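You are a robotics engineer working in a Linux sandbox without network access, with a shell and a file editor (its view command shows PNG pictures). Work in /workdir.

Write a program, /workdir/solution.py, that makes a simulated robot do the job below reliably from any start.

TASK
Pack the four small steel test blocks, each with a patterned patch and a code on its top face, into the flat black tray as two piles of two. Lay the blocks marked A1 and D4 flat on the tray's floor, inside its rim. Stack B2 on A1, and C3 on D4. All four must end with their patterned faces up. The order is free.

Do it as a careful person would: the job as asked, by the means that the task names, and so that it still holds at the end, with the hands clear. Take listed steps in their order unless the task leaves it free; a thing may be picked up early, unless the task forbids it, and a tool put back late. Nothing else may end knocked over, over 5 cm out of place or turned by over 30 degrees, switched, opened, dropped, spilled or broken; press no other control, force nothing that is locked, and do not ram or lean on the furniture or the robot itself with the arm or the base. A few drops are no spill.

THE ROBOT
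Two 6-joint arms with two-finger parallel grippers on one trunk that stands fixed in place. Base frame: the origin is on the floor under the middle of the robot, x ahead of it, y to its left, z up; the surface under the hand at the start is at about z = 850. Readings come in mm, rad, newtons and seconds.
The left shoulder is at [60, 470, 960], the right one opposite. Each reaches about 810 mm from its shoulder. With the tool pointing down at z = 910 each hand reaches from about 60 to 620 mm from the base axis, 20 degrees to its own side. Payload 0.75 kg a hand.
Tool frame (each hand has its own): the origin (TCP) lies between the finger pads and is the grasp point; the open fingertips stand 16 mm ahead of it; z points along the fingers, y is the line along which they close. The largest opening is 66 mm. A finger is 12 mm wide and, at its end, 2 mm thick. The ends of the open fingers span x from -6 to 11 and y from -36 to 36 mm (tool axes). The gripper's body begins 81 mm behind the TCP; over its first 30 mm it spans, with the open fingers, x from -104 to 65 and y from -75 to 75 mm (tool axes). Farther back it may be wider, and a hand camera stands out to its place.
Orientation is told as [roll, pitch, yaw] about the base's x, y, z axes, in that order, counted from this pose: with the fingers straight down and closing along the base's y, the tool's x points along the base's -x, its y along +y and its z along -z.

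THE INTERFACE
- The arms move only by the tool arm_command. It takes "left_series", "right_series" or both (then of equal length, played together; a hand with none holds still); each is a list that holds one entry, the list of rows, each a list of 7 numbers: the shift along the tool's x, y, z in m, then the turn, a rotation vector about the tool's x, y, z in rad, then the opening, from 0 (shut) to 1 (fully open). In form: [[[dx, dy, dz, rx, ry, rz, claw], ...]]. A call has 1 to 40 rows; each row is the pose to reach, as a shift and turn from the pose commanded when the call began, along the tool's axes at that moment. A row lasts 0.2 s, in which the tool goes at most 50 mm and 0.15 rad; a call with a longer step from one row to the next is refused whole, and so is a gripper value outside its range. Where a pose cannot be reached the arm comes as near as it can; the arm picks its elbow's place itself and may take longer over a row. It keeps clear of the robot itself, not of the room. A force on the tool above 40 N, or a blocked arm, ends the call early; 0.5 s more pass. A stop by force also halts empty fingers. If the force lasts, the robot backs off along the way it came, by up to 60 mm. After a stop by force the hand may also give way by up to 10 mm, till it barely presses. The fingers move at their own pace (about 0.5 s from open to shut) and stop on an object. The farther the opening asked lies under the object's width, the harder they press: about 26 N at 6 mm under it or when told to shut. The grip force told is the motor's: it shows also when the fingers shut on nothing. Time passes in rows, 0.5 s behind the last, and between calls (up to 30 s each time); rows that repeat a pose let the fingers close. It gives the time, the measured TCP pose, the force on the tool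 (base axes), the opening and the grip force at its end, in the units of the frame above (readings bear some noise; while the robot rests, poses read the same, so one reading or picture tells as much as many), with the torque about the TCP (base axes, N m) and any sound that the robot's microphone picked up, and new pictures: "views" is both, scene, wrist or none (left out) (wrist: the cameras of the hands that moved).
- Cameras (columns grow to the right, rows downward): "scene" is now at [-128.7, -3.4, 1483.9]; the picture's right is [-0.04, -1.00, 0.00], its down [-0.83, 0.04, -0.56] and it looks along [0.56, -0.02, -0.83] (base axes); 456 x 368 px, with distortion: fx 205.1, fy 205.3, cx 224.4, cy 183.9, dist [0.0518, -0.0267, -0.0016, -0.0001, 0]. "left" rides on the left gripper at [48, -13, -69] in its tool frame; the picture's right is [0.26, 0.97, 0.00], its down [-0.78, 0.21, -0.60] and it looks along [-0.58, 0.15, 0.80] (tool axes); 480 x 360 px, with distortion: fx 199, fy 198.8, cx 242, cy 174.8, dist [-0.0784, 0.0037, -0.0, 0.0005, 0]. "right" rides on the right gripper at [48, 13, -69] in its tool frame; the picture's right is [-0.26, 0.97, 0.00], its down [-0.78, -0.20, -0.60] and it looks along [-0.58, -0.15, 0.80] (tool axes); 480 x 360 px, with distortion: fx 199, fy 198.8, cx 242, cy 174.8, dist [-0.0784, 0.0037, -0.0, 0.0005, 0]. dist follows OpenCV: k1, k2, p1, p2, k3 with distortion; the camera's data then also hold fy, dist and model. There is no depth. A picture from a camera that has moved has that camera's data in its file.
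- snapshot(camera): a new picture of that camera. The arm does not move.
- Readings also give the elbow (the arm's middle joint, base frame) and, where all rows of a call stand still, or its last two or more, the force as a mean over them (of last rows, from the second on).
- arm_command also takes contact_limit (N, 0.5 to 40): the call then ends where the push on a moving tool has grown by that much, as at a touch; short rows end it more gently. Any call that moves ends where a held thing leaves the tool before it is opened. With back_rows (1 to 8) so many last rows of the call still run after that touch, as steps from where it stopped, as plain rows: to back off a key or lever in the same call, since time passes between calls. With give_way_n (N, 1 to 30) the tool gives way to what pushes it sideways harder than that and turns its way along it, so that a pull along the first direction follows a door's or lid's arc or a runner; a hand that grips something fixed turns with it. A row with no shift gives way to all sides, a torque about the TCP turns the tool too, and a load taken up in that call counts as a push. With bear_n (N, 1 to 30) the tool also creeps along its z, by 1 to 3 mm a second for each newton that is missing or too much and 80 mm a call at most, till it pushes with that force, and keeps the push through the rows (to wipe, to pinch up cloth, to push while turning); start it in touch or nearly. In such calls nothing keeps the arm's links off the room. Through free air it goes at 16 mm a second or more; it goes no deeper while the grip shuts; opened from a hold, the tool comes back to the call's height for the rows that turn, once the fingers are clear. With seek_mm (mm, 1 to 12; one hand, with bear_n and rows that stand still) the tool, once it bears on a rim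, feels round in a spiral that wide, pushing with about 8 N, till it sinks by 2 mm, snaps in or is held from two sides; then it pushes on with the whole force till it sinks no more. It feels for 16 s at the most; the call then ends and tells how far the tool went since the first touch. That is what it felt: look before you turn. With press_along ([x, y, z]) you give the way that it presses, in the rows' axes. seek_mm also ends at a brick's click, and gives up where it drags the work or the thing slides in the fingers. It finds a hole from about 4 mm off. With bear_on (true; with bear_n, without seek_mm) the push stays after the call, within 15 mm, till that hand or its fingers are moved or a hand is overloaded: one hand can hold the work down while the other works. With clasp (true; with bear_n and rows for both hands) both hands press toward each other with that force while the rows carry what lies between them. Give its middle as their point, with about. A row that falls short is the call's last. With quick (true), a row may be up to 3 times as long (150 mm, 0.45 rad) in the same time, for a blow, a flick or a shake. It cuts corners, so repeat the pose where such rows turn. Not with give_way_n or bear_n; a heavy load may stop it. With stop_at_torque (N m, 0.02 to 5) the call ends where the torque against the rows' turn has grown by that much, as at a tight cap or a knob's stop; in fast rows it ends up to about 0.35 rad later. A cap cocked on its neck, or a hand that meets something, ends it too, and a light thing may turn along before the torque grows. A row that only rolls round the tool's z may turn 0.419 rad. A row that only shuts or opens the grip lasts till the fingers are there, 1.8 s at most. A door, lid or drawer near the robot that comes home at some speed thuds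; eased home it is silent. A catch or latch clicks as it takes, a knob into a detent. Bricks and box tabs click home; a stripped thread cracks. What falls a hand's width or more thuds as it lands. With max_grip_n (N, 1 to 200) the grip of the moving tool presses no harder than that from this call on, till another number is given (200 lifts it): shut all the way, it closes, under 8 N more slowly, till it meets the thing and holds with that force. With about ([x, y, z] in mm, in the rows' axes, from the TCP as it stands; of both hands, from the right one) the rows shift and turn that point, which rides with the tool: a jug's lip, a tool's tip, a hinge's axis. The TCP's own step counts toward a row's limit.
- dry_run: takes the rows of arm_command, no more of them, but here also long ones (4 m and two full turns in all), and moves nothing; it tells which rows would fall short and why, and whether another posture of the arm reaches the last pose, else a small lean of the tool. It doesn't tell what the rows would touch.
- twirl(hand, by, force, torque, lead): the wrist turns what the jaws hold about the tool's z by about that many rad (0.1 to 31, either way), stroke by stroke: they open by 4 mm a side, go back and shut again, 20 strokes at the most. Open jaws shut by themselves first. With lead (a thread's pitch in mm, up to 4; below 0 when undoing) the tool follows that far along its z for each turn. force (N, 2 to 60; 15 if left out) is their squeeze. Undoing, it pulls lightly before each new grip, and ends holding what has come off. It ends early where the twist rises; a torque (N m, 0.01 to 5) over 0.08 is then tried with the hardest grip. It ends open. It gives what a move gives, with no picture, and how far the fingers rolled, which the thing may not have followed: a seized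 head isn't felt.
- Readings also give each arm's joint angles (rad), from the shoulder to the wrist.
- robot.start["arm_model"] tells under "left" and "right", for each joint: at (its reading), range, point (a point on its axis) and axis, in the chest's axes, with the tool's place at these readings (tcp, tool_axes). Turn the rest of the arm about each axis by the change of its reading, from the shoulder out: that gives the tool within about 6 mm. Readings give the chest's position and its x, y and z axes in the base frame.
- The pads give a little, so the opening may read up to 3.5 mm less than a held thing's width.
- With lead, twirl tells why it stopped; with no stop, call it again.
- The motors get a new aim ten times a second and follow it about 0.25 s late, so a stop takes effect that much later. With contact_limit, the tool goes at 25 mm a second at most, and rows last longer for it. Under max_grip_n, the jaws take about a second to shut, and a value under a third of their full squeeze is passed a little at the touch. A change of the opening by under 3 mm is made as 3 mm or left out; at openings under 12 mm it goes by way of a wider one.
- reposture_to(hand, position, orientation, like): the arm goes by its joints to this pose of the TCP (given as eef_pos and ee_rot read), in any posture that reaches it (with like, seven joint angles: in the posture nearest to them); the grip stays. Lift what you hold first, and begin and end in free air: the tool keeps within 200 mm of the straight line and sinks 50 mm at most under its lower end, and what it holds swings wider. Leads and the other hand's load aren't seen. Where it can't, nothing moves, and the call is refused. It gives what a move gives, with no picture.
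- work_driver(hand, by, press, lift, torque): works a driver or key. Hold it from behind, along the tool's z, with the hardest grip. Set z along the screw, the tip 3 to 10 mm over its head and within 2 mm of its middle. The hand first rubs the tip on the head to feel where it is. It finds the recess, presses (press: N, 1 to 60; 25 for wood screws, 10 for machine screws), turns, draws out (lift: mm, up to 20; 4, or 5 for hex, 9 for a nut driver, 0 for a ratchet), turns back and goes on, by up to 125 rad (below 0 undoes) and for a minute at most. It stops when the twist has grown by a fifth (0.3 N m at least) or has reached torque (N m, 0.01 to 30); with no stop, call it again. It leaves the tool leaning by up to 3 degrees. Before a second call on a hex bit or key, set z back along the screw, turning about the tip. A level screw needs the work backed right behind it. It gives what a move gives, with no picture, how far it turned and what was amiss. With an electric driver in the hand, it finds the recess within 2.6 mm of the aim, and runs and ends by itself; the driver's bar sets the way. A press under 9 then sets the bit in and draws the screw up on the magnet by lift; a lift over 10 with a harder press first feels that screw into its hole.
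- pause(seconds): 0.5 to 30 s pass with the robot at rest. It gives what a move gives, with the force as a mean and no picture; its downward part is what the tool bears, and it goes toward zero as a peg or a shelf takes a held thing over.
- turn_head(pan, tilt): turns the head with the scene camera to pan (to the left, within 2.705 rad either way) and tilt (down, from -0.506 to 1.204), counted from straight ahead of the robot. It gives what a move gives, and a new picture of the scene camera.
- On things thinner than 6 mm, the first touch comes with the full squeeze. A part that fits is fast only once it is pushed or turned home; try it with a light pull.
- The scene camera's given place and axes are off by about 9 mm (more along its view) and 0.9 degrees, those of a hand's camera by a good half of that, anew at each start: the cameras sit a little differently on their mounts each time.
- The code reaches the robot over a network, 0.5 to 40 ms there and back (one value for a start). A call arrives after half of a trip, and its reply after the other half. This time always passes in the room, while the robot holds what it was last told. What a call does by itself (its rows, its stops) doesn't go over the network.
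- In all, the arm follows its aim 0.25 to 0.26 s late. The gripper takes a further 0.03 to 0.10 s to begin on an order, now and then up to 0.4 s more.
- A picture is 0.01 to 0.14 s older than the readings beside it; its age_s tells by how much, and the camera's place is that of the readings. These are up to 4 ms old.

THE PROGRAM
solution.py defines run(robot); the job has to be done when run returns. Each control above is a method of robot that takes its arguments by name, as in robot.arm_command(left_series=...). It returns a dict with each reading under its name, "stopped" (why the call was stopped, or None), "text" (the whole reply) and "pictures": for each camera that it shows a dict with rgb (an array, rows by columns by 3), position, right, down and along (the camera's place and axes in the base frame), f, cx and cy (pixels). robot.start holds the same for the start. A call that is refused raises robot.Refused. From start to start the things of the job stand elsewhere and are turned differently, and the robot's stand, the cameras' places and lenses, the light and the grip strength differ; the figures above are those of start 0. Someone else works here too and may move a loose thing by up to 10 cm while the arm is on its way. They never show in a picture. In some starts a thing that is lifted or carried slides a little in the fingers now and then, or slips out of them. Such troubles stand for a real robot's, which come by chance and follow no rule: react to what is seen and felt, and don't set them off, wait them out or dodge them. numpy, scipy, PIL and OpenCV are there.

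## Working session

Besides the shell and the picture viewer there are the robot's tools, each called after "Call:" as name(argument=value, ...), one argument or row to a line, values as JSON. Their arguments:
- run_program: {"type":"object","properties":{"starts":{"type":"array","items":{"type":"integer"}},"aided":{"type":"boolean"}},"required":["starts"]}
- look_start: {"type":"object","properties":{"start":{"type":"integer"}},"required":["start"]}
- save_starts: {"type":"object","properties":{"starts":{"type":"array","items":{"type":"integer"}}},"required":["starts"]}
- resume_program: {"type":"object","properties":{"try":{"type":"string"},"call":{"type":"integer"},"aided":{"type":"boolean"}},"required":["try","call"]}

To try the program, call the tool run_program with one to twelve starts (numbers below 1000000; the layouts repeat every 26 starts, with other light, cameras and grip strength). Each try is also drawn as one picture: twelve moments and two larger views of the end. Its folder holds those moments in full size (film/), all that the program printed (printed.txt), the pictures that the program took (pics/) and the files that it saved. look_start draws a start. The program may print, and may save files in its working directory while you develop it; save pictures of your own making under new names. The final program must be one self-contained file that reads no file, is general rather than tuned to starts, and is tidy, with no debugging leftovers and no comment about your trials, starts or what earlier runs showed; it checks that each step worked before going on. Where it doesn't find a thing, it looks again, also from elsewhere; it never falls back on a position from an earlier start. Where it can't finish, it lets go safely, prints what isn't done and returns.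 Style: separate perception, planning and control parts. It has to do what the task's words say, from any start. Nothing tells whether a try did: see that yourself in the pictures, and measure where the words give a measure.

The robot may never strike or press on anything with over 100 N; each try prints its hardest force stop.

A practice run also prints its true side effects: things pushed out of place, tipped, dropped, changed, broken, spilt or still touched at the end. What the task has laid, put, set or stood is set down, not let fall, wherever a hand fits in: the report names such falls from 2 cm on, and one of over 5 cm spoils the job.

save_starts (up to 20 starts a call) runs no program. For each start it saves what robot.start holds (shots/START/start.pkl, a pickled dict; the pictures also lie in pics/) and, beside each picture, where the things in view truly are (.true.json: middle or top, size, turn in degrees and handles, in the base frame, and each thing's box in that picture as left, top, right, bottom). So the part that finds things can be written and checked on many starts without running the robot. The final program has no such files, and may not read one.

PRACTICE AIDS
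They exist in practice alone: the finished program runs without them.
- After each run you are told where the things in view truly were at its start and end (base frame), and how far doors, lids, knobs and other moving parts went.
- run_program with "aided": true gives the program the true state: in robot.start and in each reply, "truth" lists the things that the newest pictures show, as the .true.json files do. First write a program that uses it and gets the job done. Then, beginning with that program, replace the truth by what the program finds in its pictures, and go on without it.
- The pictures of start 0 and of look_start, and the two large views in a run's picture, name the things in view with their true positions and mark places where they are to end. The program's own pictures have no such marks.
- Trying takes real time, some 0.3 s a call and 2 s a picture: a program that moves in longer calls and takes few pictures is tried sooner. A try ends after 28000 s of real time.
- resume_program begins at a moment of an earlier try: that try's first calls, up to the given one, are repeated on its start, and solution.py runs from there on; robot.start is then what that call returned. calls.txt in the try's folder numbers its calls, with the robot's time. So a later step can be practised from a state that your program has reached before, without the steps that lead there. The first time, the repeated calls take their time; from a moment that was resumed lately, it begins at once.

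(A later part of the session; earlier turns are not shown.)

```bash
cd /workdir; cat build.sh; wc -l src/*; cat src/00_head.py src/10_perception.py
```

```text
#!/bin/bash
cd /workdir; cat src/*.py > solution.py; [ "$1" = final ] || cat dev/trace.py >> solution.py; python3 -c "import solution" && wc -l solution.py
  126 src/00_head.py
  397 src/10_perception.py
  393 src/20_planning.py
  443 src/30_control.py
 1359 total
"""Packs four coded steel blocks into a tray: A1 and D4 on its floor, B2 on A1 and C3 on D4.

Lengths are in mm and angles in rad. After the geometry come three parts: perception (pictures to
poses), planning (poses to grips and places) and control (moves, checks and the job itself).
"""
from dataclasses import dataclass, field, replace
from itertools import product

import cv2
import numpy as np
from scipy import fft
from scipy.spatial.transform import Rotation

BASES = ("A1", "D4")
STACKED_ON = {"B2": "A1", "C3": "D4"}

TABLE_Z = 850.0
# A block's frame lies in the middle of its top face, with x toward the code.
BLOCK_HALF = np.array([35.0, 20.0])
THICKNESS = {"A1": 14.0, "B2": 16.0, "C3": 15.0, "D4": 17.0, None: 15.5}
PATCH_RISE = 1.5
# The tray's frame lies on the table under its middle, with x along it.
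TRAY_HALF = np.array([90.0, 50.0])
TRAY_INSIDE = np.array([85.0, 45.0])
TRAY_HEIGHT = 14.0
TRAY_FLOOR = 3.0
# The end of a finger, in the tool frame.
TIP_X = (-1.9, 8.6)
TIP_Z = 16.4
FULL_OPENING = 66.0


# ---------------------------------------------------------------------------------- geometry

UP = np.array([0.0, 0.0, 1.0])
FINGERS_DOWN = np.diag([-1.0, 1.0, -1.0])


def unit(v):
    return v / np.linalg.norm(v, axis=-1, keepdims=True)


def turn(vector):
    """The rotation matrix of a rotation vector."""
    return cv2.Rodrigues(np.asarray(vector, float))[0]


def turn_vector(matrix):
    return Rotation.from_matrix(matrix).as_rotvec()


def turn_between(a, b):
    """The smallest rotation that takes the unit vector a to b."""
    axis = np.cross(a, b)
    size = np.linalg.norm(axis)
    return turn(axis / max(size, 1e-9) * np.arctan2(size, a @ b))


def wrap(angle, period=2 * np.pi):
    return (angle + period / 2) % period - period / 2


def heading(vector):
    return np.arctan2(vector[1], vector[0])


def apart(a, b):
    """The level distance between two points."""
    return float(np.hypot(a[0] - b[0], a[1] - b[1]))


@dataclass
class Pose:
    """A frame: the columns of R are its axes, p is its origin."""
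    R: np.ndarray
    p: np.ndarray

    @staticmethod
    def flat(x=0.0, y=0.0, z=0.0, yaw=0.0):
        return Pose(turn(UP * yaw), np.array([x, y, z], float))

    def __matmul__(self, other):
        return Pose(self.R @ other.R, self.R @ other.p + self.p)

    def __call__(self, points):
        return np.asarray(points, float) @ self.R.T + self.p

    def inv(self):
        return Pose(self.R.T, -self.R.T @ self.p)

    def shifted(self, shift):
        return Pose(self.R, self.p + shift)

    def nudged(self, step):
        """Shifted by step[:3] and turned about its origin by step[3:], both along the parent's axes."""
        return Pose(turn(step[3:]) @ self.R, self.p + step[:3])

    def step_to(self, other):
        return np.r_[other.p - self.p, turn_vector(other.R @ self.R.T)]

    def levelled(self):
        return Pose.flat(*self.p, self.yaw)

    @property
    def yaw(self):
        return heading(self.R[:, 0])

    @property
    def tilt(self):
        return np.arccos(np.clip(abs(self.R[2, 2]), 0, 1))


def facing_like(model, pose):
    """The pose, or the pose turned half round: whichever is nearer to the model."""
    return pose if pose.R[:, 0] @ model.R[:, 0] > 0 else pose @ Pose.flat(yaw=np.pi)


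def face_height(code):
    """From a block's underside to the face that bears its code."""
    return THICKNESS[code] - PATCH_RISE


def block_corners(code):
    return np.array(list(product((-35.0, 35.0), (-20.0, 20.0), (-face_height(code), 0.0))))


# -------------------------------------------------------------------------------- perception

class View:
    """A picture, the pose of its camera and the pixels that the hand leaves free."""

    def __init__(self, picture, pose):
        self.lens = picture
        self.gray = cv2.GaussianBlur(picture["rgb"].astype(np.float32).mean(axis=2), (0, 0), 0.7)
        self.pose = pose
        self.free = np.ones(self.gray.shape, np.uint8)

    def pixels(self, points):
        """Projects points; those that the lens cannot show come to lie far outside the picture."""
        local = (points - self.pose.p) @ self.pose.R
        depth = np.maximum(local[..., 2], 1e-3)
        x, y = np.clip(local[..., 0] / depth, -20, 20), np.clip(local[..., 1] / depth, -20, 20)
        k1, k2, p1, p2, k3 = self.lens.get("dist", np.zeros(5))
        r2 = np.minimum(x * x + y * y, 3.0)
        gain = 1 + r2 * (k1 + r2 * (k2 + r2 * k3))
        u = x * gain + 2 * p1 * x * y + p2 * (r2 + 2 * x * x)
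        v = y * gain + 2 * p2 * x * y + p1 * (r2 + 2 * y * y)
        focal = np.array([self.lens["f"], self.lens.get("fy", self.lens["f"])])
        return np.stack([u, v], -1) * focal + [self.lens["cx"], self.lens["cy"]]

    def sample(self, pixels):
        """The grey values at these pixels, and which of them are in free view."""
        grid = pixels.reshape(len(pixels), -1, 2).astype(np.float32)
        values = cv2.remap(self.gray, grid, None, cv2.INTER_LINEAR, borderMode=cv2.BORDER_REPLICATE)
        seen = cv2.remap(self.free, grid, None, cv2.INTER_NEAREST)
        return values.reshape(pixels.shape[:-1]), seen.reshape(pixels.shape[:-1]) > 0

    def plane(self, frame, xs, ys):
        """Samples the frame's x-y plane: rows follow ys, columns xs."""
        x, y = np.meshgrid(xs, ys)
        return self.sample(self.pixels(frame(np.stack([x, y, 0 * x], -1))))

    def cover(self, points, margin=2):
        """Marks the convex hull of these points as hidden."""
        hull = cv2.convexHull(np.round(self.pixels(points)).astype(np.int32))
        cv2.fillConvexPoly(self.free, hull, 0)
        cv2.polylines(self.free, [hull], True, 0, 2 * margin + 1)

    def cover_fingers(self, tool, opening):
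        for side, part in product((1, -1), FINGER_PARTS):
            self.cover(tool((part + [0, opening / 2, 0]) * [1, side, 1]))


def camera_pose(picture):
    axes = np.array([picture["right"], picture["down"], picture["along"]], float).T
    return Pose(Rotation.from_matrix(axes).as_matrix(), np.array(picture["position"], float))


@dataclass
class Outline:
    """Short pieces of straight edges. `bright` points to the brighter side; `either` lets it be the darker."""
    middle: np.ndarray
    half: np.ndarray
    bright: np.ndarray
    edge: np.ndarray
    either: np.ndarray

    @staticmethod
    def of(edges, piece):
        """From edges given as (start, end, direction to the brighter side)."""
        pieces = []
        for number, (start, end, bright) in enumerate(np.array(edges, float)):
            count = max(1, round(np.linalg.norm(end - start) / piece))
            step = (end - start) / count
            pieces += [(start + step * (k + 0.5), step / 2, bright, number, False) for k in range(count)]
        return Outline(*(np.array(column) for column in zip(*pieces)))

    def spots(self):
        return self.middle[:, None] + np.linspace(-0.8, 0.8, 5)[:, None] * self.half[:, None]

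    def eye_on_bright_side(self, view, pose):
        return ((pose.inv()(view.pose.p) - self.middle) * self.bright).sum(1) > 0


def rectangle(x0, x1, y0, y1, outward, gap):
    """A rectangle's edges, `gap` short of its corners; brighter outside if outward is 1, inside if -1."""
    ends = [((x, y0 + gap, 0), (x, y1 - gap, 0), (s * outward, 0, 0)) for x, s in ((x0, -1), (x1, 1))]
    return ends + [((x0 + gap, y, 0), (x1 - gap, y, 0), (0, s * outward, 0)) for y, s in ((y0, -1), (y1, 1))]


BLOCK_OUTLINE = Outline.of(rectangle(-35, 35, -20, 20, -1, 1.5) + rectangle(-26.3, 14.1, -15.3, 15.3, 1, 1.5), 7)
TRAY_OUTLINE = Outline.of(rectangle(-90, 90, -50, 50, 1, 10), 10)
# Two convex parts of a finger as its camera sees them, with y counted outward from the pad.
FINGER_PARTS = (
    np.array([[TIP_X[1], 0, TIP_Z], [TIP_X[0], 0, TIP_Z], [-28, 6, -60], [19.5, 26.5, -40], [18, 3, -30]]),
    np.array([[-28, 6, -60], [15, 26, -22], [22, 12, -32], [24, 3, -45], [24, 40, -42], [0, 60, -60]], float),
)


def block_silhouette(view, pose):
    """The patch stands proud of the face; where a block's side is out of sight, anything may lie behind it."""
    on_patch = BLOCK_OUTLINE.edge >= 4
    facing = BLOCK_OUTLINE.eye_on_bright_side(view, pose)
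    rise = on_patch * np.where(facing, 0.5, 1.3)
    return replace(BLOCK_OUTLINE, middle=BLOCK_OUTLINE.middle + rise[:, None] * UP, either=facing & ~on_patch)


def tray_silhouette(view, pose):
    """The tray's outline is its foot where a wall faces the camera, else the top of its rim."""
    rise = np.where(TRAY_OUTLINE.eye_on_bright_side(view, pose), 3.0, 13.3)
    return replace(TRAY_OUTLINE, middle=TRAY_OUTLINE.middle + rise[:, None] * UP)


def finger_outline(opening):
    edges = []
    for side in (1, -1):
        near, far, back, inner = (np.array([x, side * (opening / 2 + 0.3 + y), z]) for x, y, z in (
            (TIP_X[1], 0, TIP_Z), (TIP_X[0], 0, TIP_Z), (15.9, 17.6, -22), (-17.8, 4.2, -30)))
        for start, end, bright in ((near, back, (1, 0, 0.3)), (far, inner, (0, -side, 0))):
            edges.append((start + 0.06 * (end - start), end, bright))
        edges.append((0.8 * near + 0.2 * far, 0.2 * near + 0.8 * far, (0, -side, 0)))
    return Outline.of(edges, 4)


def edge_normals(view, outline, pose):
    """Where an outline's pieces lie in the picture, and their normals toward the brighter side."""
    middle, spots = view.pixels(pose(outline.middle)), view.pixels(pose(outline.spots()))
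    tangent = unit(spots[:, -1] - spots[:, 0] + 1e-9)
    normal = np.stack([tangent[:, 1], -tangent[:, 0]], 1)
    normal *= np.sign(((view.pixels(pose(outline.middle + outline.bright)) - middle) * normal).sum(1))[:, None]
    return middle, spots, normal


def find_edges(view, outline, pose, reach):
    """For each piece the best edge within `reach` pixels: its place, normal, contrast, and if it is in view."""
    middle, spots, normal = edge_normals(view, outline, pose)
    offsets = np.arange(-reach - 1.5, reach + 1.51, 0.5)
    values, seen = view.sample(spots[:, :, None] + offsets[:, None] * normal[:, None, None])
    profile, seen = values.mean(1), seen.all(1)
    rise = np.where(seen[:, 4:] & seen[:, :-4], profile[:, 4:] - profile[:, :-4], np.nan)
    if reach <= 3:
        rise = np.where(outline.either[:, None] & (rise < 0), -0.4 * rise, rise)
    before, peak, after = rise[:, :-2], rise[:, 1:-1], rise[:, 2:]
    offsets = offsets[3:-3]
    merit = np.sqrt(np.where((peak >= before) & (peak > after) & (peak > 0), peak, 0))
    rows, best = np.arange(len(merit)), (merit * np.exp(-0.5 * (offsets / reach) ** 2)).argmax(1)
    found = merit[rows, best] > 0
    a, b, c = (np.where(found, part[rows, best], fill) for part, fill in ((before, 0), (peak, 1), (after, 0)))
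    shift = offsets[best] + 0.25 * (a - c) / (a - 2 * b + c)
    in_view = np.isfinite(peak[:, len(offsets) // 2])
    return middle + shift[:, None] * normal, normal, np.where(found, b, 0), in_view


@dataclass
class Fit:
    """A pose with, for each piece of its outline, whether it is in view and whether an edge lies there."""
    pose: Pose
    spread: np.ndarray
    in_view: np.ndarray
    matched: np.ndarray
    code: str = None
    legibility: float = 0.0

    @property
    def agreement(self):
        return self.matched.sum() / max(1, self.in_view.sum())

    @property
    def merit(self):
        return self.matched.sum() - 0.5 * (self.in_view & ~self.matched).sum()


def fit_outline(view, outline_at, pose, prior, reaches, least_contrast=3.0):
    """Moves a pose till its outline lies on the picture's edges; prior(pose) gives further residuals."""
    probes = np.diag([0.05] * 3 + [0.001] * 3)
    for reach in reaches:
        outline = outline_at(view, pose)
        target, normal, contrast, in_view = find_edges(view, outline, pose, reach)
        trust = contrast ** 2 / (contrast ** 2 + (2 * least_contrast) ** 2)
        noise = max(0.4, reach / 4)

        def residuals(at):
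            return np.r_[((view.pixels(at(outline.middle)) - target) * normal).sum(1) / noise, prior(at)]

        r = residuals(pose)
        slope = np.array([(residuals(pose.nudged(probe)) - r) / probe.max() for probe in probes]).T
        for _ in range(5):
            weight = np.ones(len(r))
            weight[:len(trust)] = trust / (1 + (r[:len(trust)] / 1.5) ** 2)
            stiffness = slope.T @ (slope * weight[:, None]) + np.diag([1e-3] * 3 + [1.0] * 3)
            pose = pose.nudged(-np.linalg.solve(stiffness, slope.T @ (weight * r)))
            r = residuals(pose)
    matched = in_view & (contrast > least_contrast) & (np.abs(r[:len(trust)]) * noise < 0.8)
    return Fit(pose, np.sqrt(np.diag(np.linalg.inv(stiffness))), in_view, matched)


def resting_prior(view, guess, tilt_doubt, height_doubt):
    """Holds a thing near the tilt and the height of a guess, as far as the camera's pose can be trusted."""
    def drop(pose):
        return pose.R[:, 2] @ (view.pose.p - pose.p)

    def prior(pose):
        return np.r_[pose.R[:, 2] @ guess.R[:, :2] / tilt_doubt, (drop(pose) - drop(guess)) / height_doubt]
    return prior


def match_outline(view, outline, height, centre, span, cell, period, count):
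    """Searches a square of a level plane for an outline; gives the best poses, each at another place."""
    xs, ys = (np.arange(c - span, c + span, cell) for c in centre[:2])
    image, seen = view.plane(Pose.flat(z=height), xs, ys)
    image = np.log(cv2.GaussianBlur(image, (0, 0), 0.7) + 15)
    slope = cv2.Sobel(image, cv2.CV_32F, 1, 0, scale=1 / 8) + 1j * cv2.Sobel(image, cv2.CV_32F, 0, 1, scale=1 / 8)
    slope *= cv2.erode(seen.astype(np.uint8), np.ones((3, 3), np.uint8)) / (np.abs(slope) + 0.025)
    spots = (outline.spots()[..., :2] @ [1, 1j]).ravel() / cell
    bright = np.repeat(outline.bright[:, :2] @ [1, 1j], 5) / len(spots)
    radius = int(np.abs(spots).max() * 1.15) + 2
    size = fft.next_fast_len(len(xs) + radius)
    spectrum = fft.fft2(slope.astype(np.complex64), (size, size))
    trials = list(product((0.9, 1.0, 1.1), np.arange(0, period - 0.01, np.radians(7.5))))
    best, choice = np.full(image.shape, -1.0, np.float32), np.zeros(image.shape, int)
    for number, (scale, yaw) in enumerate(trials):
        placed = np.round(spots * scale * np.exp(1j * yaw))
        kernel = np.zeros((size, size), np.complex64)
        np.add.at(kernel, (placed.imag.astype(int), placed.real.astype(int)), bright * np.exp(1j * yaw))
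        score = fft.ifft2(spectrum * fft.fft2(kernel).conj()).real[:len(ys), :len(xs)]
        choice[score > best] = number
        best = np.maximum(best, score)
    poses = []
    while len(poses) < count and best.max() > 0.18:
        row, column = np.unravel_index(best.argmax(), best.shape)
        scale, yaw = trials[choice[row, column]]
        place = view.pose.p + (np.array([xs[column], ys[row], height]) - view.pose.p) / scale
        poses.append(Pose.flat(*place, yaw))
        cv2.circle(best, (int(column), int(row)), radius // 2, -1.0, -1)
    return poses


def calibrate_mount(picture, mount, opening):
    """Finds the camera's true pose in the tool frame from the outline of the open fingers, or None."""
    view, outline, tool = View(picture, mount), finger_outline(opening), Pose.flat()
    shifts = np.array(list(product(np.arange(-18.0, 18.1, 2.0), repeat=3)))
    normal = edge_normals(view, outline, tool)[2]
    pixels = view.pixels(outline.middle + shifts[:, None])
    outside, inside = (np.log(view.sample(pixels + way * normal)[0] + 8) for way in (4, -4))
    shift = shifts[np.clip(outside - inside, -1, 1).mean(1).argmax()]

    def prior(pose):
        moved = mount.step_to(pose.inv() @ mount)
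        return np.r_[moved[:3] / 6, moved[3:] / 0.006]

    fit = fit_outline(view, lambda *_: outline, tool.shifted(shift), prior, (6, 4, 3, 2, 2), 8.0)
    return fit.pose.inv() @ mount if fit.agreement > 0.75 else None


# The strokes of the codes, in mm from the middle of the lettering.
STROKES = {
    "A1": [[(-6.4, -3.5), (-3.6, 3.5), (-0.8, -3.5)], [(-5.5, -1.5), (-1.7, -1.5)],
           [(2.2, 2.1), (4.2, 3.5), (4.2, -3.5)], [(2.2, -3.5), (6.0, -3.5)]],
    "B2": [[(-6.0, 0.1), (-2.6, 0.1), (-1.2, -0.9), (-1.2, -2.5), (-2.6, -3.5), (-6.0, -3.5), (-6.0, 3.5),
            (-2.9, 3.5), (-1.6, 2.6), (-1.6, 1.2), (-2.6, 0.1)],
           [(1.9, 2.3), (2.9, 3.5), (4.8, 3.5), (5.7, 2.3), (5.3, 0.8), (1.9, -2.7), (1.9, -3.5), (6.0, -3.5)]],
    "C3": [[(-0.9, 2.2), (-2.2, 3.5), (-4.5, 3.5), (-6.1, 1.6), (-6.1, -1.6), (-4.5, -3.5), (-2.2, -3.5), (-0.8, -2.1)],
           [(2.2, 2.4), (3.2, 3.5), (5.0, 3.5), (5.9, 2.0), (4.9, 0.2), (3.8, 0.1), (4.9, 0.0), (6.1, -1.7),
            (5.2, -3.5), (3.0, -3.5), (2.0, -2.3)]],
    "D4": [[(-6.1, -3.5), (-6.1, 3.5), (-3.0, 3.5), (-1.1, 1.6), (-1.1, -1.6), (-3.0, -3.5), (-6.1, -3.5)],
           [(5.0, -3.7), (5.0, 3.5), (4.6, 3.5), (1.4, -1.8), (6.2, -1.8)]],
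}
LETTERING = Pose.flat(x=25.3, yaw=-np.pi / 2)
CODE_CELL = 0.25
CODE_XS, CODE_YS = np.arange(-10, 10.1, CODE_CELL), np.arange(-6.5, 6.6, CODE_CELL)


def draw_code(strokes):
    image = np.full((len(CODE_YS), len(CODE_XS)), 255, np.uint8)
    lines = [np.round((np.array(s) - [CODE_XS[0], CODE_YS[0]]) / CODE_CELL * 16).astype(np.int32) for s in strokes]
    cv2.polylines(image, lines, False, 0, 5, cv2.LINE_AA, 4)
    return image.astype(np.float32)


CODE_IMAGES = {code: draw_code(strokes) for code, strokes in STROKES.items()}


def read_code(view, pose):
    """The code on a block (None where it is not clearly legible) and how well its lettering matches."""
    frame = pose @ LETTERING
    image, seen = view.plane(frame, CODE_XS, CODE_YS)
    if not seen.all():
        return None, 0.0
    origin, right, up = view.pixels(frame([[0, 0, 0], [1, 0, 0], [0, 1, 0]]))
    cells_per_pixel = np.linalg.norm(np.linalg.pinv(np.stack([right - origin, up - origin], 1)), axis=1) / CODE_CELL
    if cells_per_pixel.max() * CODE_CELL > 3.0:
        return None, 0.0

    def detail(picture):
        return picture - cv2.GaussianBlur(picture, (0, 0), 12)

    image, scores = detail(image), {}
    for (code, drawn), blur in product(CODE_IMAGES.items(), (0.9, 1.3, 1.9)):
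        wide, high = blur * cells_per_pixel
        pattern = detail(cv2.GaussianBlur(drawn, (0, 0), wide, sigmaY=high))[3:-3, 3:-3]
        scores[code] = max(scores.get(code, -1), cv2.matchTemplate(image, pattern, cv2.TM_CCOEFF_NORMED).max())
    second, best = sorted(scores, key=scores.get)[-2:]
    clear = scores[best] > 0.75 and 1 - scores[second] > 1.6 * (1 - scores[best]) + 0.04
    return (best if clear else None), float(scores[best])


def is_block(fit, least_share=0.55):
    on_patch = BLOCK_OUTLINE.edge >= 4
    patch_found = fit.matched[on_patch].sum() >= 0.5 * fit.in_view[on_patch].sum() > 3
    return fit.in_view.mean() >= least_share and patch_found and fit.agreement >= (0.55 if fit.code else 0.75)


def fit_block(view, guess, tilt_doubt=0.05, reaches=(5, 3, 2, 2)):
    """Fits a block near a guess and reads its code; None where none lies there."""
    fit = fit_outline(view, block_silhouette, guess, resting_prior(view, guess, tilt_doubt, 15.0), reaches)
    if fit.agreement < 0.5:
        return None
    fit.code, fit.legibility = read_code(view, fit.pose)
    return fit if is_block(fit) else None


def best_fit(fits):
    return max(filter(None, fits), key=lambda fit: fit.merit + 20 * fit.legibility, default=None)


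def find_blocks(view, centre, span, tilted=False):
    """All blocks that show in a square of the table, lying level or, if asked for, also leaning."""
    height = TABLE_Z + face_height(None) + 4
    cell = float(np.clip((view.pose.p[2] - height) / 80, 2.0, 3.0))
    leans = [(0, 0)] + ([(0.28, 0), (-0.28, 0), (0, 0.22), (0, -0.22)] if tilted else [])
    fits = []
    for pose in match_outline(view, BLOCK_OUTLINE, height, centre, span, cell, 2 * np.pi, 8):
        guesses = [pose @ Pose(turn([*lean, 0]) @ turn(UP * yaw), np.zeros(3)) for lean in leans for yaw in (0, np.pi)]
        fits += [fit_block(view, guess, 0.15 if tilted else 0.06) for guess in guesses]
    found = []
    while best := best_fit(fits):
        found.append(best)
        fits = [fit for fit in fits if fit and apart(fit.pose.p, best.pose.p) > 36]
    return found


def refit_block(view, known):
    """Fits a block that lies level within about 15 mm of a known pose and may be half hidden."""
    guesses = [known.shifted([x, y, 0]) for x, y in product(range(-14, 15, 7), repeat=2)]
    fits = (fit_outline(view, block_silhouette, guess, resting_prior(view, guess, 0.03, 5.0), (9, 5, 3, 2, 2))
            for guess in guesses)
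    return best_fit(fit for fit in fits if is_block(fit, 0.4))


def fit_held_block(view, tool, held):
    """The pose in the tool frame of the block between the fingers, which may have slid or swung; or None."""
    def prior(pose):
        local = tool.inv() @ pose
        return np.r_[local.p[1] / 1.0, local.R[1, 0] / 0.02, local.R[1, 2] / 0.06]

    def attempt(forward, down, swing):
        guess = tool @ held.nudged(np.array([forward, 0, down, 0, swing, 0]))
        fit = fit_outline(view, block_silhouette, guess, prior, (8, 5, 3, 2, 2))
        return fit if fit.in_view.mean() > 0.5 and fit.agreement > 0.6 else None

    fit = attempt(0, 0, 0)
    if not fit or fit.agreement < 0.8:
        fit = best_fit([fit] + [attempt(*slide) for slide in product((-12, -6, 0, 6, 12), (0, 6), (-0.4, -0.2, 0, 0.2, 0.4))])
    return fit and tool.inv() @ fit.pose


def fit_tray(view, guess, reaches=(10, 6, 4, 2, 2), tilt_doubt=0.03, height_doubt=5.0):
    """Fits the tray near a guess; None unless enough of its outline shows, with a dark floor within."""
    prior = resting_prior(view, guess, tilt_doubt, height_doubt)
    fit = fit_outline(view, tray_silhouette, guess, prior, reaches, 6.0)
    per_edge = np.bincount(TRAY_OUTLINE.edge[fit.matched], minlength=4)
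    if fit.agreement < 0.7 or per_edge[:2].max() < 3 or per_edge[2:].max() < 5:
        return None
    outline = tray_silhouette(view, fit.pose)
    inside, outside = (view.sample(view.pixels(fit.pose(outline.middle + way * outline.bright))[fit.matched, None])[0]
                       for way in (-5, 8))
    return fit if np.median(inside / (outside + 1)) < 0.7 else None


def refit_tray(view, known):
    return best_fit(fit_tray(view, known, reaches) for reaches in ((10, 6, 4, 2, 2), (30, 16, 8, 4, 2, 2)))


def find_tray(view, centre, span):
    guesses = match_outline(view, TRAY_OUTLINE, TABLE_Z + 10, centre, span, 4.0, np.pi, 4)
    fits = (fit_tray(view, Pose.flat(*pose.p[:2], TABLE_Z, pose.yaw), (12, 8, 5, 3, 2, 2), 0.05, 10.0) for pose in guesses)
    return best_fit(fit for fit in fits if fit and fit.in_view.mean() > 0.4)


def brought_to(height, pose, eye):
    """A thing's pose laid level, and moved along the line of sight to the height at which it must lie."""
    return Pose.flat(*(eye + (pose.p - eye) * (eye[2] - height) / (eye[2] - pose.p[2])), pose.yaw)


def is_bare(view, place):
    """False where the picture shows anything but plain table on and around a block's place."""
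    image, seen = view.plane(Pose.flat(*place.p[:2], TABLE_Z, place.yaw), np.arange(-44, 45, 2.0), np.arange(-38, 39, 2.0))
    image = np.log(image + 15)
    rough = np.abs(image - cv2.GaussianBlur(image, (0, 0), 4)) > 0.15
    seen = cv2.erode(seen.astype(np.uint8), np.ones((15, 15), np.uint8)) > 0
    return (rough & seen).sum() <= 0.12 * seen.sum()
```

```bash
cd /workdir; cat src/20_planning.py
```

```text
# ---------------------------------------------------------------------------------- planning

SHOULDERS = {"left": np.array([60.0, 470.0, 960.0]), "right": np.array([60.0, -470.0, 960.0])}
UPPER_ARM, FOREARM, HAND_LENGTH = 305.8, 300.0, 200.0
TOOL_IN_WRIST = turn([0, np.pi / 2, 0])
# From shoulder to wrist. In a straighter arm the joints' friction reads as a force near the stop limit.
LONGEST_SPAN = 580.0

GRIP_LEANS = np.radians(np.arange(0, 46, 5))
TIP_CLEARANCE = 2.5
OPENINGS = (FULL_OPENING, 56.0, 50.0)
CARRY_CLEARANCE = 17.0
LOWEST_CARRY = 32.0
DETOUR_COST = 1.0
# Where a block can lie in the tray, with a cost: across it by choice, else along it.
SLOTS = [(Pose.flat(end * x, 0, TRAY_FLOOR, yaw + half), cost) for end, half in product((1, -1), (0, np.pi))
         for x, yaw, cost in ((40.0, np.pi / 2, 0.0), (42.0, 0.0, 2.0))]
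# The part of the table that is searched, and the part on which a block may be put down for a new grip.
SEARCH_SPOTS = [np.array([x, y, TABLE_Z]) for x, y in product((350, 480, 600, 700), (-360, -130, 100, 300))]
REGRIP_SPOTS = list(product(range(305, 480, 35), range(-420, 260, 35)))


def tool_axes(yaw, lean=0.0):
    """Fingers down, then leaning away from the camera."""
    return turn(UP * yaw) @ turn([0, -lean, 0]) @ FINGERS_DOWN


def forearm_axes(azimuth, dip):
    return turn(UP * azimuth) @ turn([0, dip, 0])


class Arm:
    """An arm's kinematics. A `reading` is a pose as the motors tell it, a `tool` one as it truly is."""

    def __init__(self, side):
        self.side = side
        self.shoulder = SHOULDERS[side]
        self.tilt_error = np.eye(3)
        self.height_error = 0.0

    def bearing(self, point):
        return heading(point - self.shoulder)

    def tilt_at(self, point):
        facing = turn(UP * self.bearing(point))
        return facing @ self.tilt_error @ facing.T

    def as_true(self, reading):
        return Pose(self.tilt_at(reading.p) @ reading.R, reading.p + UP * self.height_error)

    def as_read(self, tool):
        return Pose(self.tilt_at(tool.p).T @ tool.R, tool.p - UP * self.height_error)

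    def wrist(self, reading):
        return reading.p - HAND_LENGTH * reading.R[:, 2] - self.shoulder

    def span(self, reading):
        return np.linalg.norm(self.wrist(reading))

    def joints(self, reading):
        """Azimuth, dip of the upper arm, bend of the elbow and roll, pitch and spin of the wrist."""
        wrist = self.wrist(reading)
        span = np.clip(np.linalg.norm(wrist), 50.0, UPPER_ARM + FOREARM - 1)
        bend = np.arccos((span ** 2 - UPPER_ARM ** 2 - FOREARM ** 2) / (2 * UPPER_ARM * FOREARM))
        dip = (-np.arctan2(wrist[2], np.hypot(*wrist[:2]))
               - np.arctan2(FOREARM * np.sin(bend), UPPER_ARM + FOREARM * np.cos(bend)))
        m = forearm_axes(heading(wrist), dip + bend).T @ reading.R @ TOOL_IN_WRIST.T
        return np.array([heading(wrist), dip, bend, np.arctan2(m[1, 0], -m[2, 0]),
                         np.arccos(np.clip(m[0, 0], -1, 1)), np.arctan2(m[0, 1], m[0, 2])])

    def reading_at(self, joints):
        azimuth, dip, bend, roll, pitch, spin = joints
        forearm = forearm_axes(azimuth, dip + bend)
        axes = forearm @ turn([roll, 0, 0]) @ turn([0, pitch, 0]) @ turn([spin, 0, 0]) @ TOOL_IN_WRIST
        wrist = self.shoulder + UPPER_ARM * forearm_axes(azimuth, dip)[:, 0] + FOREARM * forearm[:, 0]
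        return Pose(axes, wrist + HAND_LENGTH * axes[:, 2])

    def effort(self, tool, slack=0.0):
        """Small for a pose that the arm takes with ease, infinite for one beyond its limits."""
        reading = self.as_read(tool)
        span = self.span(reading)
        if not 190 < span < LONGEST_SPAN + slack:
            return np.inf
        azimuth, _, _, roll, pitch, spin = self.joints(reading)
        loads = np.abs([max(0, span - 480) / 100, azimuth / 1.7, roll / 1.3, (pitch - 1.2) / 0.92, spin / 2.8])
        return 0.3 * (loads ** 2).sum() if loads[1:].max() < 1 + slack / 150 else np.inf

    def backed(self, tool, distance):
        """The tool drawn back along its fingers, still pointing at the same place, and leaning if the reach needs it."""
        axis = unit(np.cross(tool.p - self.shoulder, UP))
        for lean in np.arange(0, 1.0, 0.01):
            axes = turn(axis * lean) @ tool.R
            pose = Pose(axes, tool.p - distance * axes[:, 2])
            if self.span(self.as_read(pose)) < LONGEST_SPAN:
                break
        return pose

    def vantage(self, spot, distance):
        """A pose from which the hand's camera shows a spot."""
        return self.backed(Pose(tool_axes(self.bearing(spot)), spot), distance)

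    def parking(self):
        return Pose(FINGERS_DOWN, self.shoulder + [240, 0, 100])

    def path(self, start, end, step=30.0):
        """Readings on a straight way, bent in where it leaves the reach; the wrist turns as its joint allows."""
        def split(reading):
            lean, joints = turn_between(-UP, reading.R[:, 2]), self.joints(reading)
            near = joints[0] - joints[5]
            yaw = near + wrap(heading(lean.T @ -reading.R[:, 0]) - near)
            return np.r_[reading.p, yaw, turn(-UP * yaw) @ turn_vector(lean)]

        def joined(parts):
            reading = Pose(turn(UP * parts[3]) @ turn(parts[4:]) @ FINGERS_DOWN, parts[:3])
            return reading.shifted(-max(0, self.span(reading) - longest) * unit(self.wrist(reading) * [1, 1, 0]))

        longest = max(LONGEST_SPAN, self.span(start), self.span(end))
        a, b = split(start), split(end)
        count = int(max(np.linalg.norm(b[:3] - a[:3]) / step, np.linalg.norm(b[3:] - a[3:]) / 0.11)) + 1
        return [joined(a + (b - a) * k / count) for k in range(1, count + 1)]


@dataclass
class Box:
    """An upright box that stands in the way."""
    pose: Pose
    half: np.ndarray
    top: float

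    @staticmethod
    def of_block(code, pose):
        return Box(pose.levelled(), BLOCK_HALF, pose(block_corners(code))[:, 2].max() + PATCH_RISE)

    @staticmethod
    def of_tray(pose):
        return Box(pose, TRAY_HALF, TABLE_Z + TRAY_HEIGHT)

    def gaps(self, points):
        """How far these points lie beside the box."""
        beyond = np.abs((np.atleast_2d(points) - self.pose.p) @ self.pose.R[:, :2]) - self.half
        return np.linalg.norm(np.maximum(beyond, 0), axis=1)


def tray_walls(pose):
    middle, half = (TRAY_HALF + TRAY_INSIDE) / 2, (TRAY_HALF - TRAY_INSIDE) / 2
    return [Box(pose @ Pose.flat(*(end * middle * across)), np.where(across, half, TRAY_HALF), TABLE_Z + TRAY_HEIGHT)
            for end, across in product((1, -1), np.eye(2))]


FOOTPRINT = np.array(list(product(np.linspace(-35, 35, 8), np.linspace(-20, 20, 5), [0.0])))


def hand_points(opening):
    """Points on the fingers, on the body and on the camera, in the tool frame."""
    points = [(x, y, -81) for x in (-104, -50, 0, 65) for y in np.linspace(-75, 75, 7)]
    points += [(x, y, -62) for x in (40, 60) for y in (-25, 0, 25)]
    for back, side in product((0, 4, 8, 13, 20, 28, 38), (1, -1)):
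        xs = np.linspace(TIP_X[0] - 0.35 * back, TIP_X[1] + 0.2 * back, 3)
        points += [(x, side * (opening / 2 + y), TIP_Z - back) for x in xs for y in (0, 2 + 0.43 * back)]
    return np.array(points, float)


HAND_POINTS = {opening: hand_points(opening) for opening in OPENINGS}


def widest_opening(tool, boxes):
    """How far the fingers can be open at this pose with room to spare; None if they do not fit in."""
    for opening, room in zip(OPENINGS, (7.0, 4.0, 2.0)):
        points = tool(HAND_POINTS[opening])
        if points[:, 2].min() > TABLE_Z - 1 and all(
                (box.gaps(points)[points[:, 2] < box.top + 1] > room).all() for box in boxes):
            return opening
    return None


def carry_height(points, boxes):
    """The height of a block's underside on a way through these points."""
    tops = [box.top for box in boxes if box.gaps(points).min() < 55]
    return max([TABLE_Z + LOWEST_CARRY] + [top + CARRY_CLEARANCE for top in tops])


def on_table(code, x, y, yaw):
    return Pose.flat(x, y, TABLE_Z + face_height(code), yaw)


@dataclass
class Scene:
    """The arms, and what is known of the table: the tray, the blocks by their codes and those not yet read."""
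    arms: list
    tray: Pose = None
    blocks: dict = field(default_factory=dict)
    packed: set = field(default_factory=set)
    unread: list = field(default_factory=list)
    last_seen: dict = field(default_factory=dict)
    cluttered: list = field(default_factory=list)

    def in_tray(self, pose, margin=0.0):
        return self.tray is not None and Box.of_tray(self.tray).gaps(pose(FOOTPRINT)).min() <= margin

    def move_tray(self, pose):
        """What is packed goes with the tray."""
        if self.tray is not None:
            pose = facing_like(self.tray, pose)
            for code in self.packed:
                self.blocks[code] = pose @ self.tray.inv() @ self.blocks[code]
        self.tray = pose

    def forget(self, code):
        self.packed.discard(code)
        if code in self.blocks:
            self.last_seen[code] = self.blocks.pop(code).p

    def code_at(self, pose):
        """The code of the known block that lies about at this pose, or None."""
        gaps = {code: np.linalg.norm(known.p - pose.p) for code, known in self.blocks.items()}
        return min((code for code in gaps if gaps[code] < 28), key=gaps.get, default=None)

    def note(self, code, pose, exact):
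        """Enters a block; only an exact sighting, one from near and with the tray, tells whether it is packed."""
        self.unread = [other for other in self.unread if apart(other.p, pose.p) > 28]
        if code is None:
            self.unread.append(pose)
        elif exact or code not in self.packed or apart(self.blocks[code].p, pose.p) > 35:
            for other in [other for other, known in self.blocks.items() if other not in self.packed
                          and apart(known.p, pose.p) < 28 and abs(known.p[2] - pose.p[2]) < 7]:
                self.forget(other)
            self.blocks[code] = pose
            self.packed.discard(code)
            if exact and self.lies_packed(code, pose):
                self.packed.add(code)

    def lies_on_table(self, code, pose):
        """False for a block that leans, or that the tray or another block may bear."""
        boxes = [box for box in self.block_boxes([code]) if apart(box.pose.p, pose.p) > 28 or pose.p[2] > box.top + 8]
        return pose.tilt < 0.13 and not self.in_tray(pose) and all(box.gaps(pose(FOOTPRINT)).min() > 0 for box in boxes)

    def block_boxes(self, but=()):
        return ([Box.of_block(code, pose) for code, pose in self.blocks.items() if code not in but]
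                + [Box.of_block(None, pose) for pose in self.unread])

    def boxes(self, but=()):
        return self.block_boxes(but) + tray_walls(self.tray)

    def is_free(self, code, place, margin):
        """Whether a block can stand at this place on the table, that far from anything else."""
        boxes = self.block_boxes([code]) + [Box.of_tray(self.tray)] + self.cluttered
        return all(box.gaps(place(FOOTPRINT)).min() > margin for box in boxes)

    def goals(self, code):
        """The poses in which a block counts as packed, each with a cost."""
        rise = Pose.flat(z=face_height(code))
        if code in BASES:
            return [(self.tray @ slot @ rise, cost) for slot, cost in SLOTS]
        if STACKED_ON[code] not in self.packed:
            return []
        base = self.blocks[STACKED_ON[code]].levelled()
        return [(base @ Pose.flat(z=PATCH_RISE, yaw=yaw) @ rise, 0.0) for yaw in (0, np.pi)]

    def free_goals(self, code):
        boxes = self.block_boxes([code, STACKED_ON.get(code)])
        return [(goal, cost) for goal, cost in self.goals(code)
                if all(box.gaps(goal(FOOTPRINT)).min() > 4 for box in boxes)]

    def lies_packed(self, code, pose):
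        """Whether a block at this pose lies flat at one of its goals, within the rim."""
        most_shift, most_turn = (13.0, 0.3) if code in BASES else (6.0, 0.14)
        within = (np.abs((self.tray.inv() @ pose)(FOOTPRINT)[:, :2]) < TRAY_INSIDE + (1 if code in BASES else 7)).all()
        return within and pose.tilt < 0.09 and any(
            apart(goal.p, pose.p) < most_shift and abs(wrap(goal.yaw - pose.yaw)) < most_turn
            and abs(goal.p[2] - pose.p[2]) < 5.5 for goal, _ in self.goals(code))


@dataclass
class Grip:
    """An arm and the pose of a block in its tool frame."""
    arm: Arm
    held: Pose
    cost: float = 0.0

    def tool(self, block):
        return block @ self.held.inv()

    def effort(self, block, slack=0.0):
        """For the block at this pose and lifted to where it is carried."""
        lifted = block.shifted(UP * max(20.0, TABLE_Z + LOWEST_CARRY + 22 - block.p[2]))
        return self.arm.effort(self.tool(lifted), slack)


def grips(scene, code):
    """All grips across a block's width, with the pads at its middle and the tips just above its underside."""
    for arm, yaw, lean in product(scene.arms, (0, np.pi), GRIP_LEANS):
        axes = tool_axes(yaw, lean)
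        pad, tip = axes @ [np.mean(TIP_X), 0, TIP_Z - 5], axes @ [TIP_X[1], 0, TIP_Z]
        tool = Pose(axes, np.array([-pad[0], 0, TIP_CLEARANCE - face_height(code) - tip[2]]))
        yield Grip(arm, tool.inv(), 1.5 * lean ** 2 + 0.3 * lean)


def grips_at(scene, code, pose):
    """The grips that can take a block at this pose."""
    boxes = scene.boxes([code])
    costed = (replace(grip, cost=grip.cost + grip.effort(pose)) for grip in grips(scene, code))
    return [grip for grip in costed if grip.cost < np.inf and widest_opening(grip.tool(pose), boxes)]


@dataclass
class Move:
    """One grip and one place: the block's goal or, if not final, a spot for a new grip."""
    grip: Grip
    place: Pose
    final: bool
    cost: float


def cheapest(plans):
    return min((plan for plan in plans if plan and plan.cost < np.inf), key=lambda plan: plan.cost, default=None)


def final_move(scene, code, grip):
    boxes = scene.boxes([code, STACKED_ON.get(code)])
    moves = (Move(grip, goal, True, grip.cost + cost + grip.effort(goal)) for goal, cost in scene.free_goals(code))
    return cheapest(move for move in moves if move.cost < np.inf and widest_opening(grip.tool(move.place), boxes))


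def plan_move(scene, code, origin, choices, final=True):
    """The best move of a block with one of the given grips: to its goal, or to where another grip gets it there."""
    best = cheapest(final_move(scene, code, grip) for grip in choices if final)
    onward = [move for move in (final_move(scene, code, grip) for grip in grips(scene, code)) if move]
    if not choices or (best and best.cost < min(grip.cost for grip in choices) + DETOUR_COST):
        return best
    for (x, y), yaw in product(REGRIP_SPOTS, np.radians(range(0, 360, 30))):
        place = on_table(code, x, y, yaw)
        cost = DETOUR_COST + (apart(origin.p, place.p) + apart(place.p, scene.tray.p)) / 1500
        if (best and cost + min(grip.cost for grip in choices) > best.cost) or not scene.is_free(code, place, 32):
            continue
        first = cheapest(Move(grip, place, False, grip.cost + grip.effort(place, -12)) for grip in choices)
        if first:
            cost += min((move.cost + move.grip.effort(place, -12) for move in onward), default=5.0)
            best = cheapest([best, replace(first, cost=first.cost + cost)])
    return best


def viewing_shift(scene, code, grip, place, final):
    """Where to hold a block, from its place, so that it does not hide the tray's wall or what it is to lie on."""
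    tool = grip.tool(place)
    camera_side = tool.R[:, 1] * (1 if grip.arm.side == "right" else -1)
    if final and code in BASES:
        return unit(tool.R[:, 0] * [1, 1, 0]) * (10 + 20 * tool.tilt) + 8 * camera_side
    shifts = [camera_side * -45, camera_side * 56]
    return min(shifts, key=lambda shift: min(9.0, grip.effort(place.shifted(shift), 6)) + np.linalg.norm(shift) / 40
               + carry_height(place.p + shift, scene.boxes()) / 100)


def search_order(near):
    """The spots of the search, those of one hand after those of the other, beginning near the given ones."""
    start = near[0] if near else np.array([480.0, -130.0, TABLE_Z])
    return sorted(SEARCH_SPOTS, key=lambda spot: (spot[1] * start[1] < 0, apart(spot, start)))


@dataclass
class Slide:
    """A block that no grip can take is drawn over the table with the shut fingers on its top."""
    arm: Arm
    lean: float
    shift: np.ndarray = None
    cost: float = 0.0

    def tool(self, block):
        axes = tool_axes(self.arm.bearing(block.p), self.lean)
        return Pose(axes, block.p + UP * PATCH_RISE - axes @ [TIP_X[1], 0, TIP_Z])

    def effort(self, block, slack=0.0):
        return self.arm.effort(self.tool(block).shifted(UP * 15), slack)


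def plan_slide(scene, code):
    """The shortest free slide after which a block is easy to grip."""
    pose, slides = scene.blocks[code], []
    boxes = [box for box in scene.boxes([code]) if box.top > pose.p[2] - face_height(code) + 3]
    room = [min(10.0, box.gaps(pose(FOOTPRINT)).min()) - 0.5 for box in boxes]
    for arm, swerve in product(scene.arms, np.radians(range(-180, 180, 20))):
        starts = (Slide(arm, lean) for lean in np.radians(range(0, 56, 5)))
        start = next((slide for slide in starts if slide.effort(pose, -10) < np.inf), None)
        for length in range(10, 141, 10) if start else ():
            shift = -length * turn(UP * (arm.bearing(pose.p) + swerve))[:, 0]
            moved = pose.shifted(shift)
            if arm.effort(start.tool(pose).shifted(shift)) == np.inf or any(
                    box.gaps(moved(FOOTPRINT)).min() < least for box, least in zip(boxes, room)):
                break
            after = [grip.cost for grip in grips_at(scene, code, moved) if grip.effort(moved, -15) < np.inf]
            cost = start.lean + length / 150 + abs(swerve) / 4 + min(after, default=np.inf)
            slides.append(replace(start, shift=shift, cost=cost))
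    return cheapest(slides)
```

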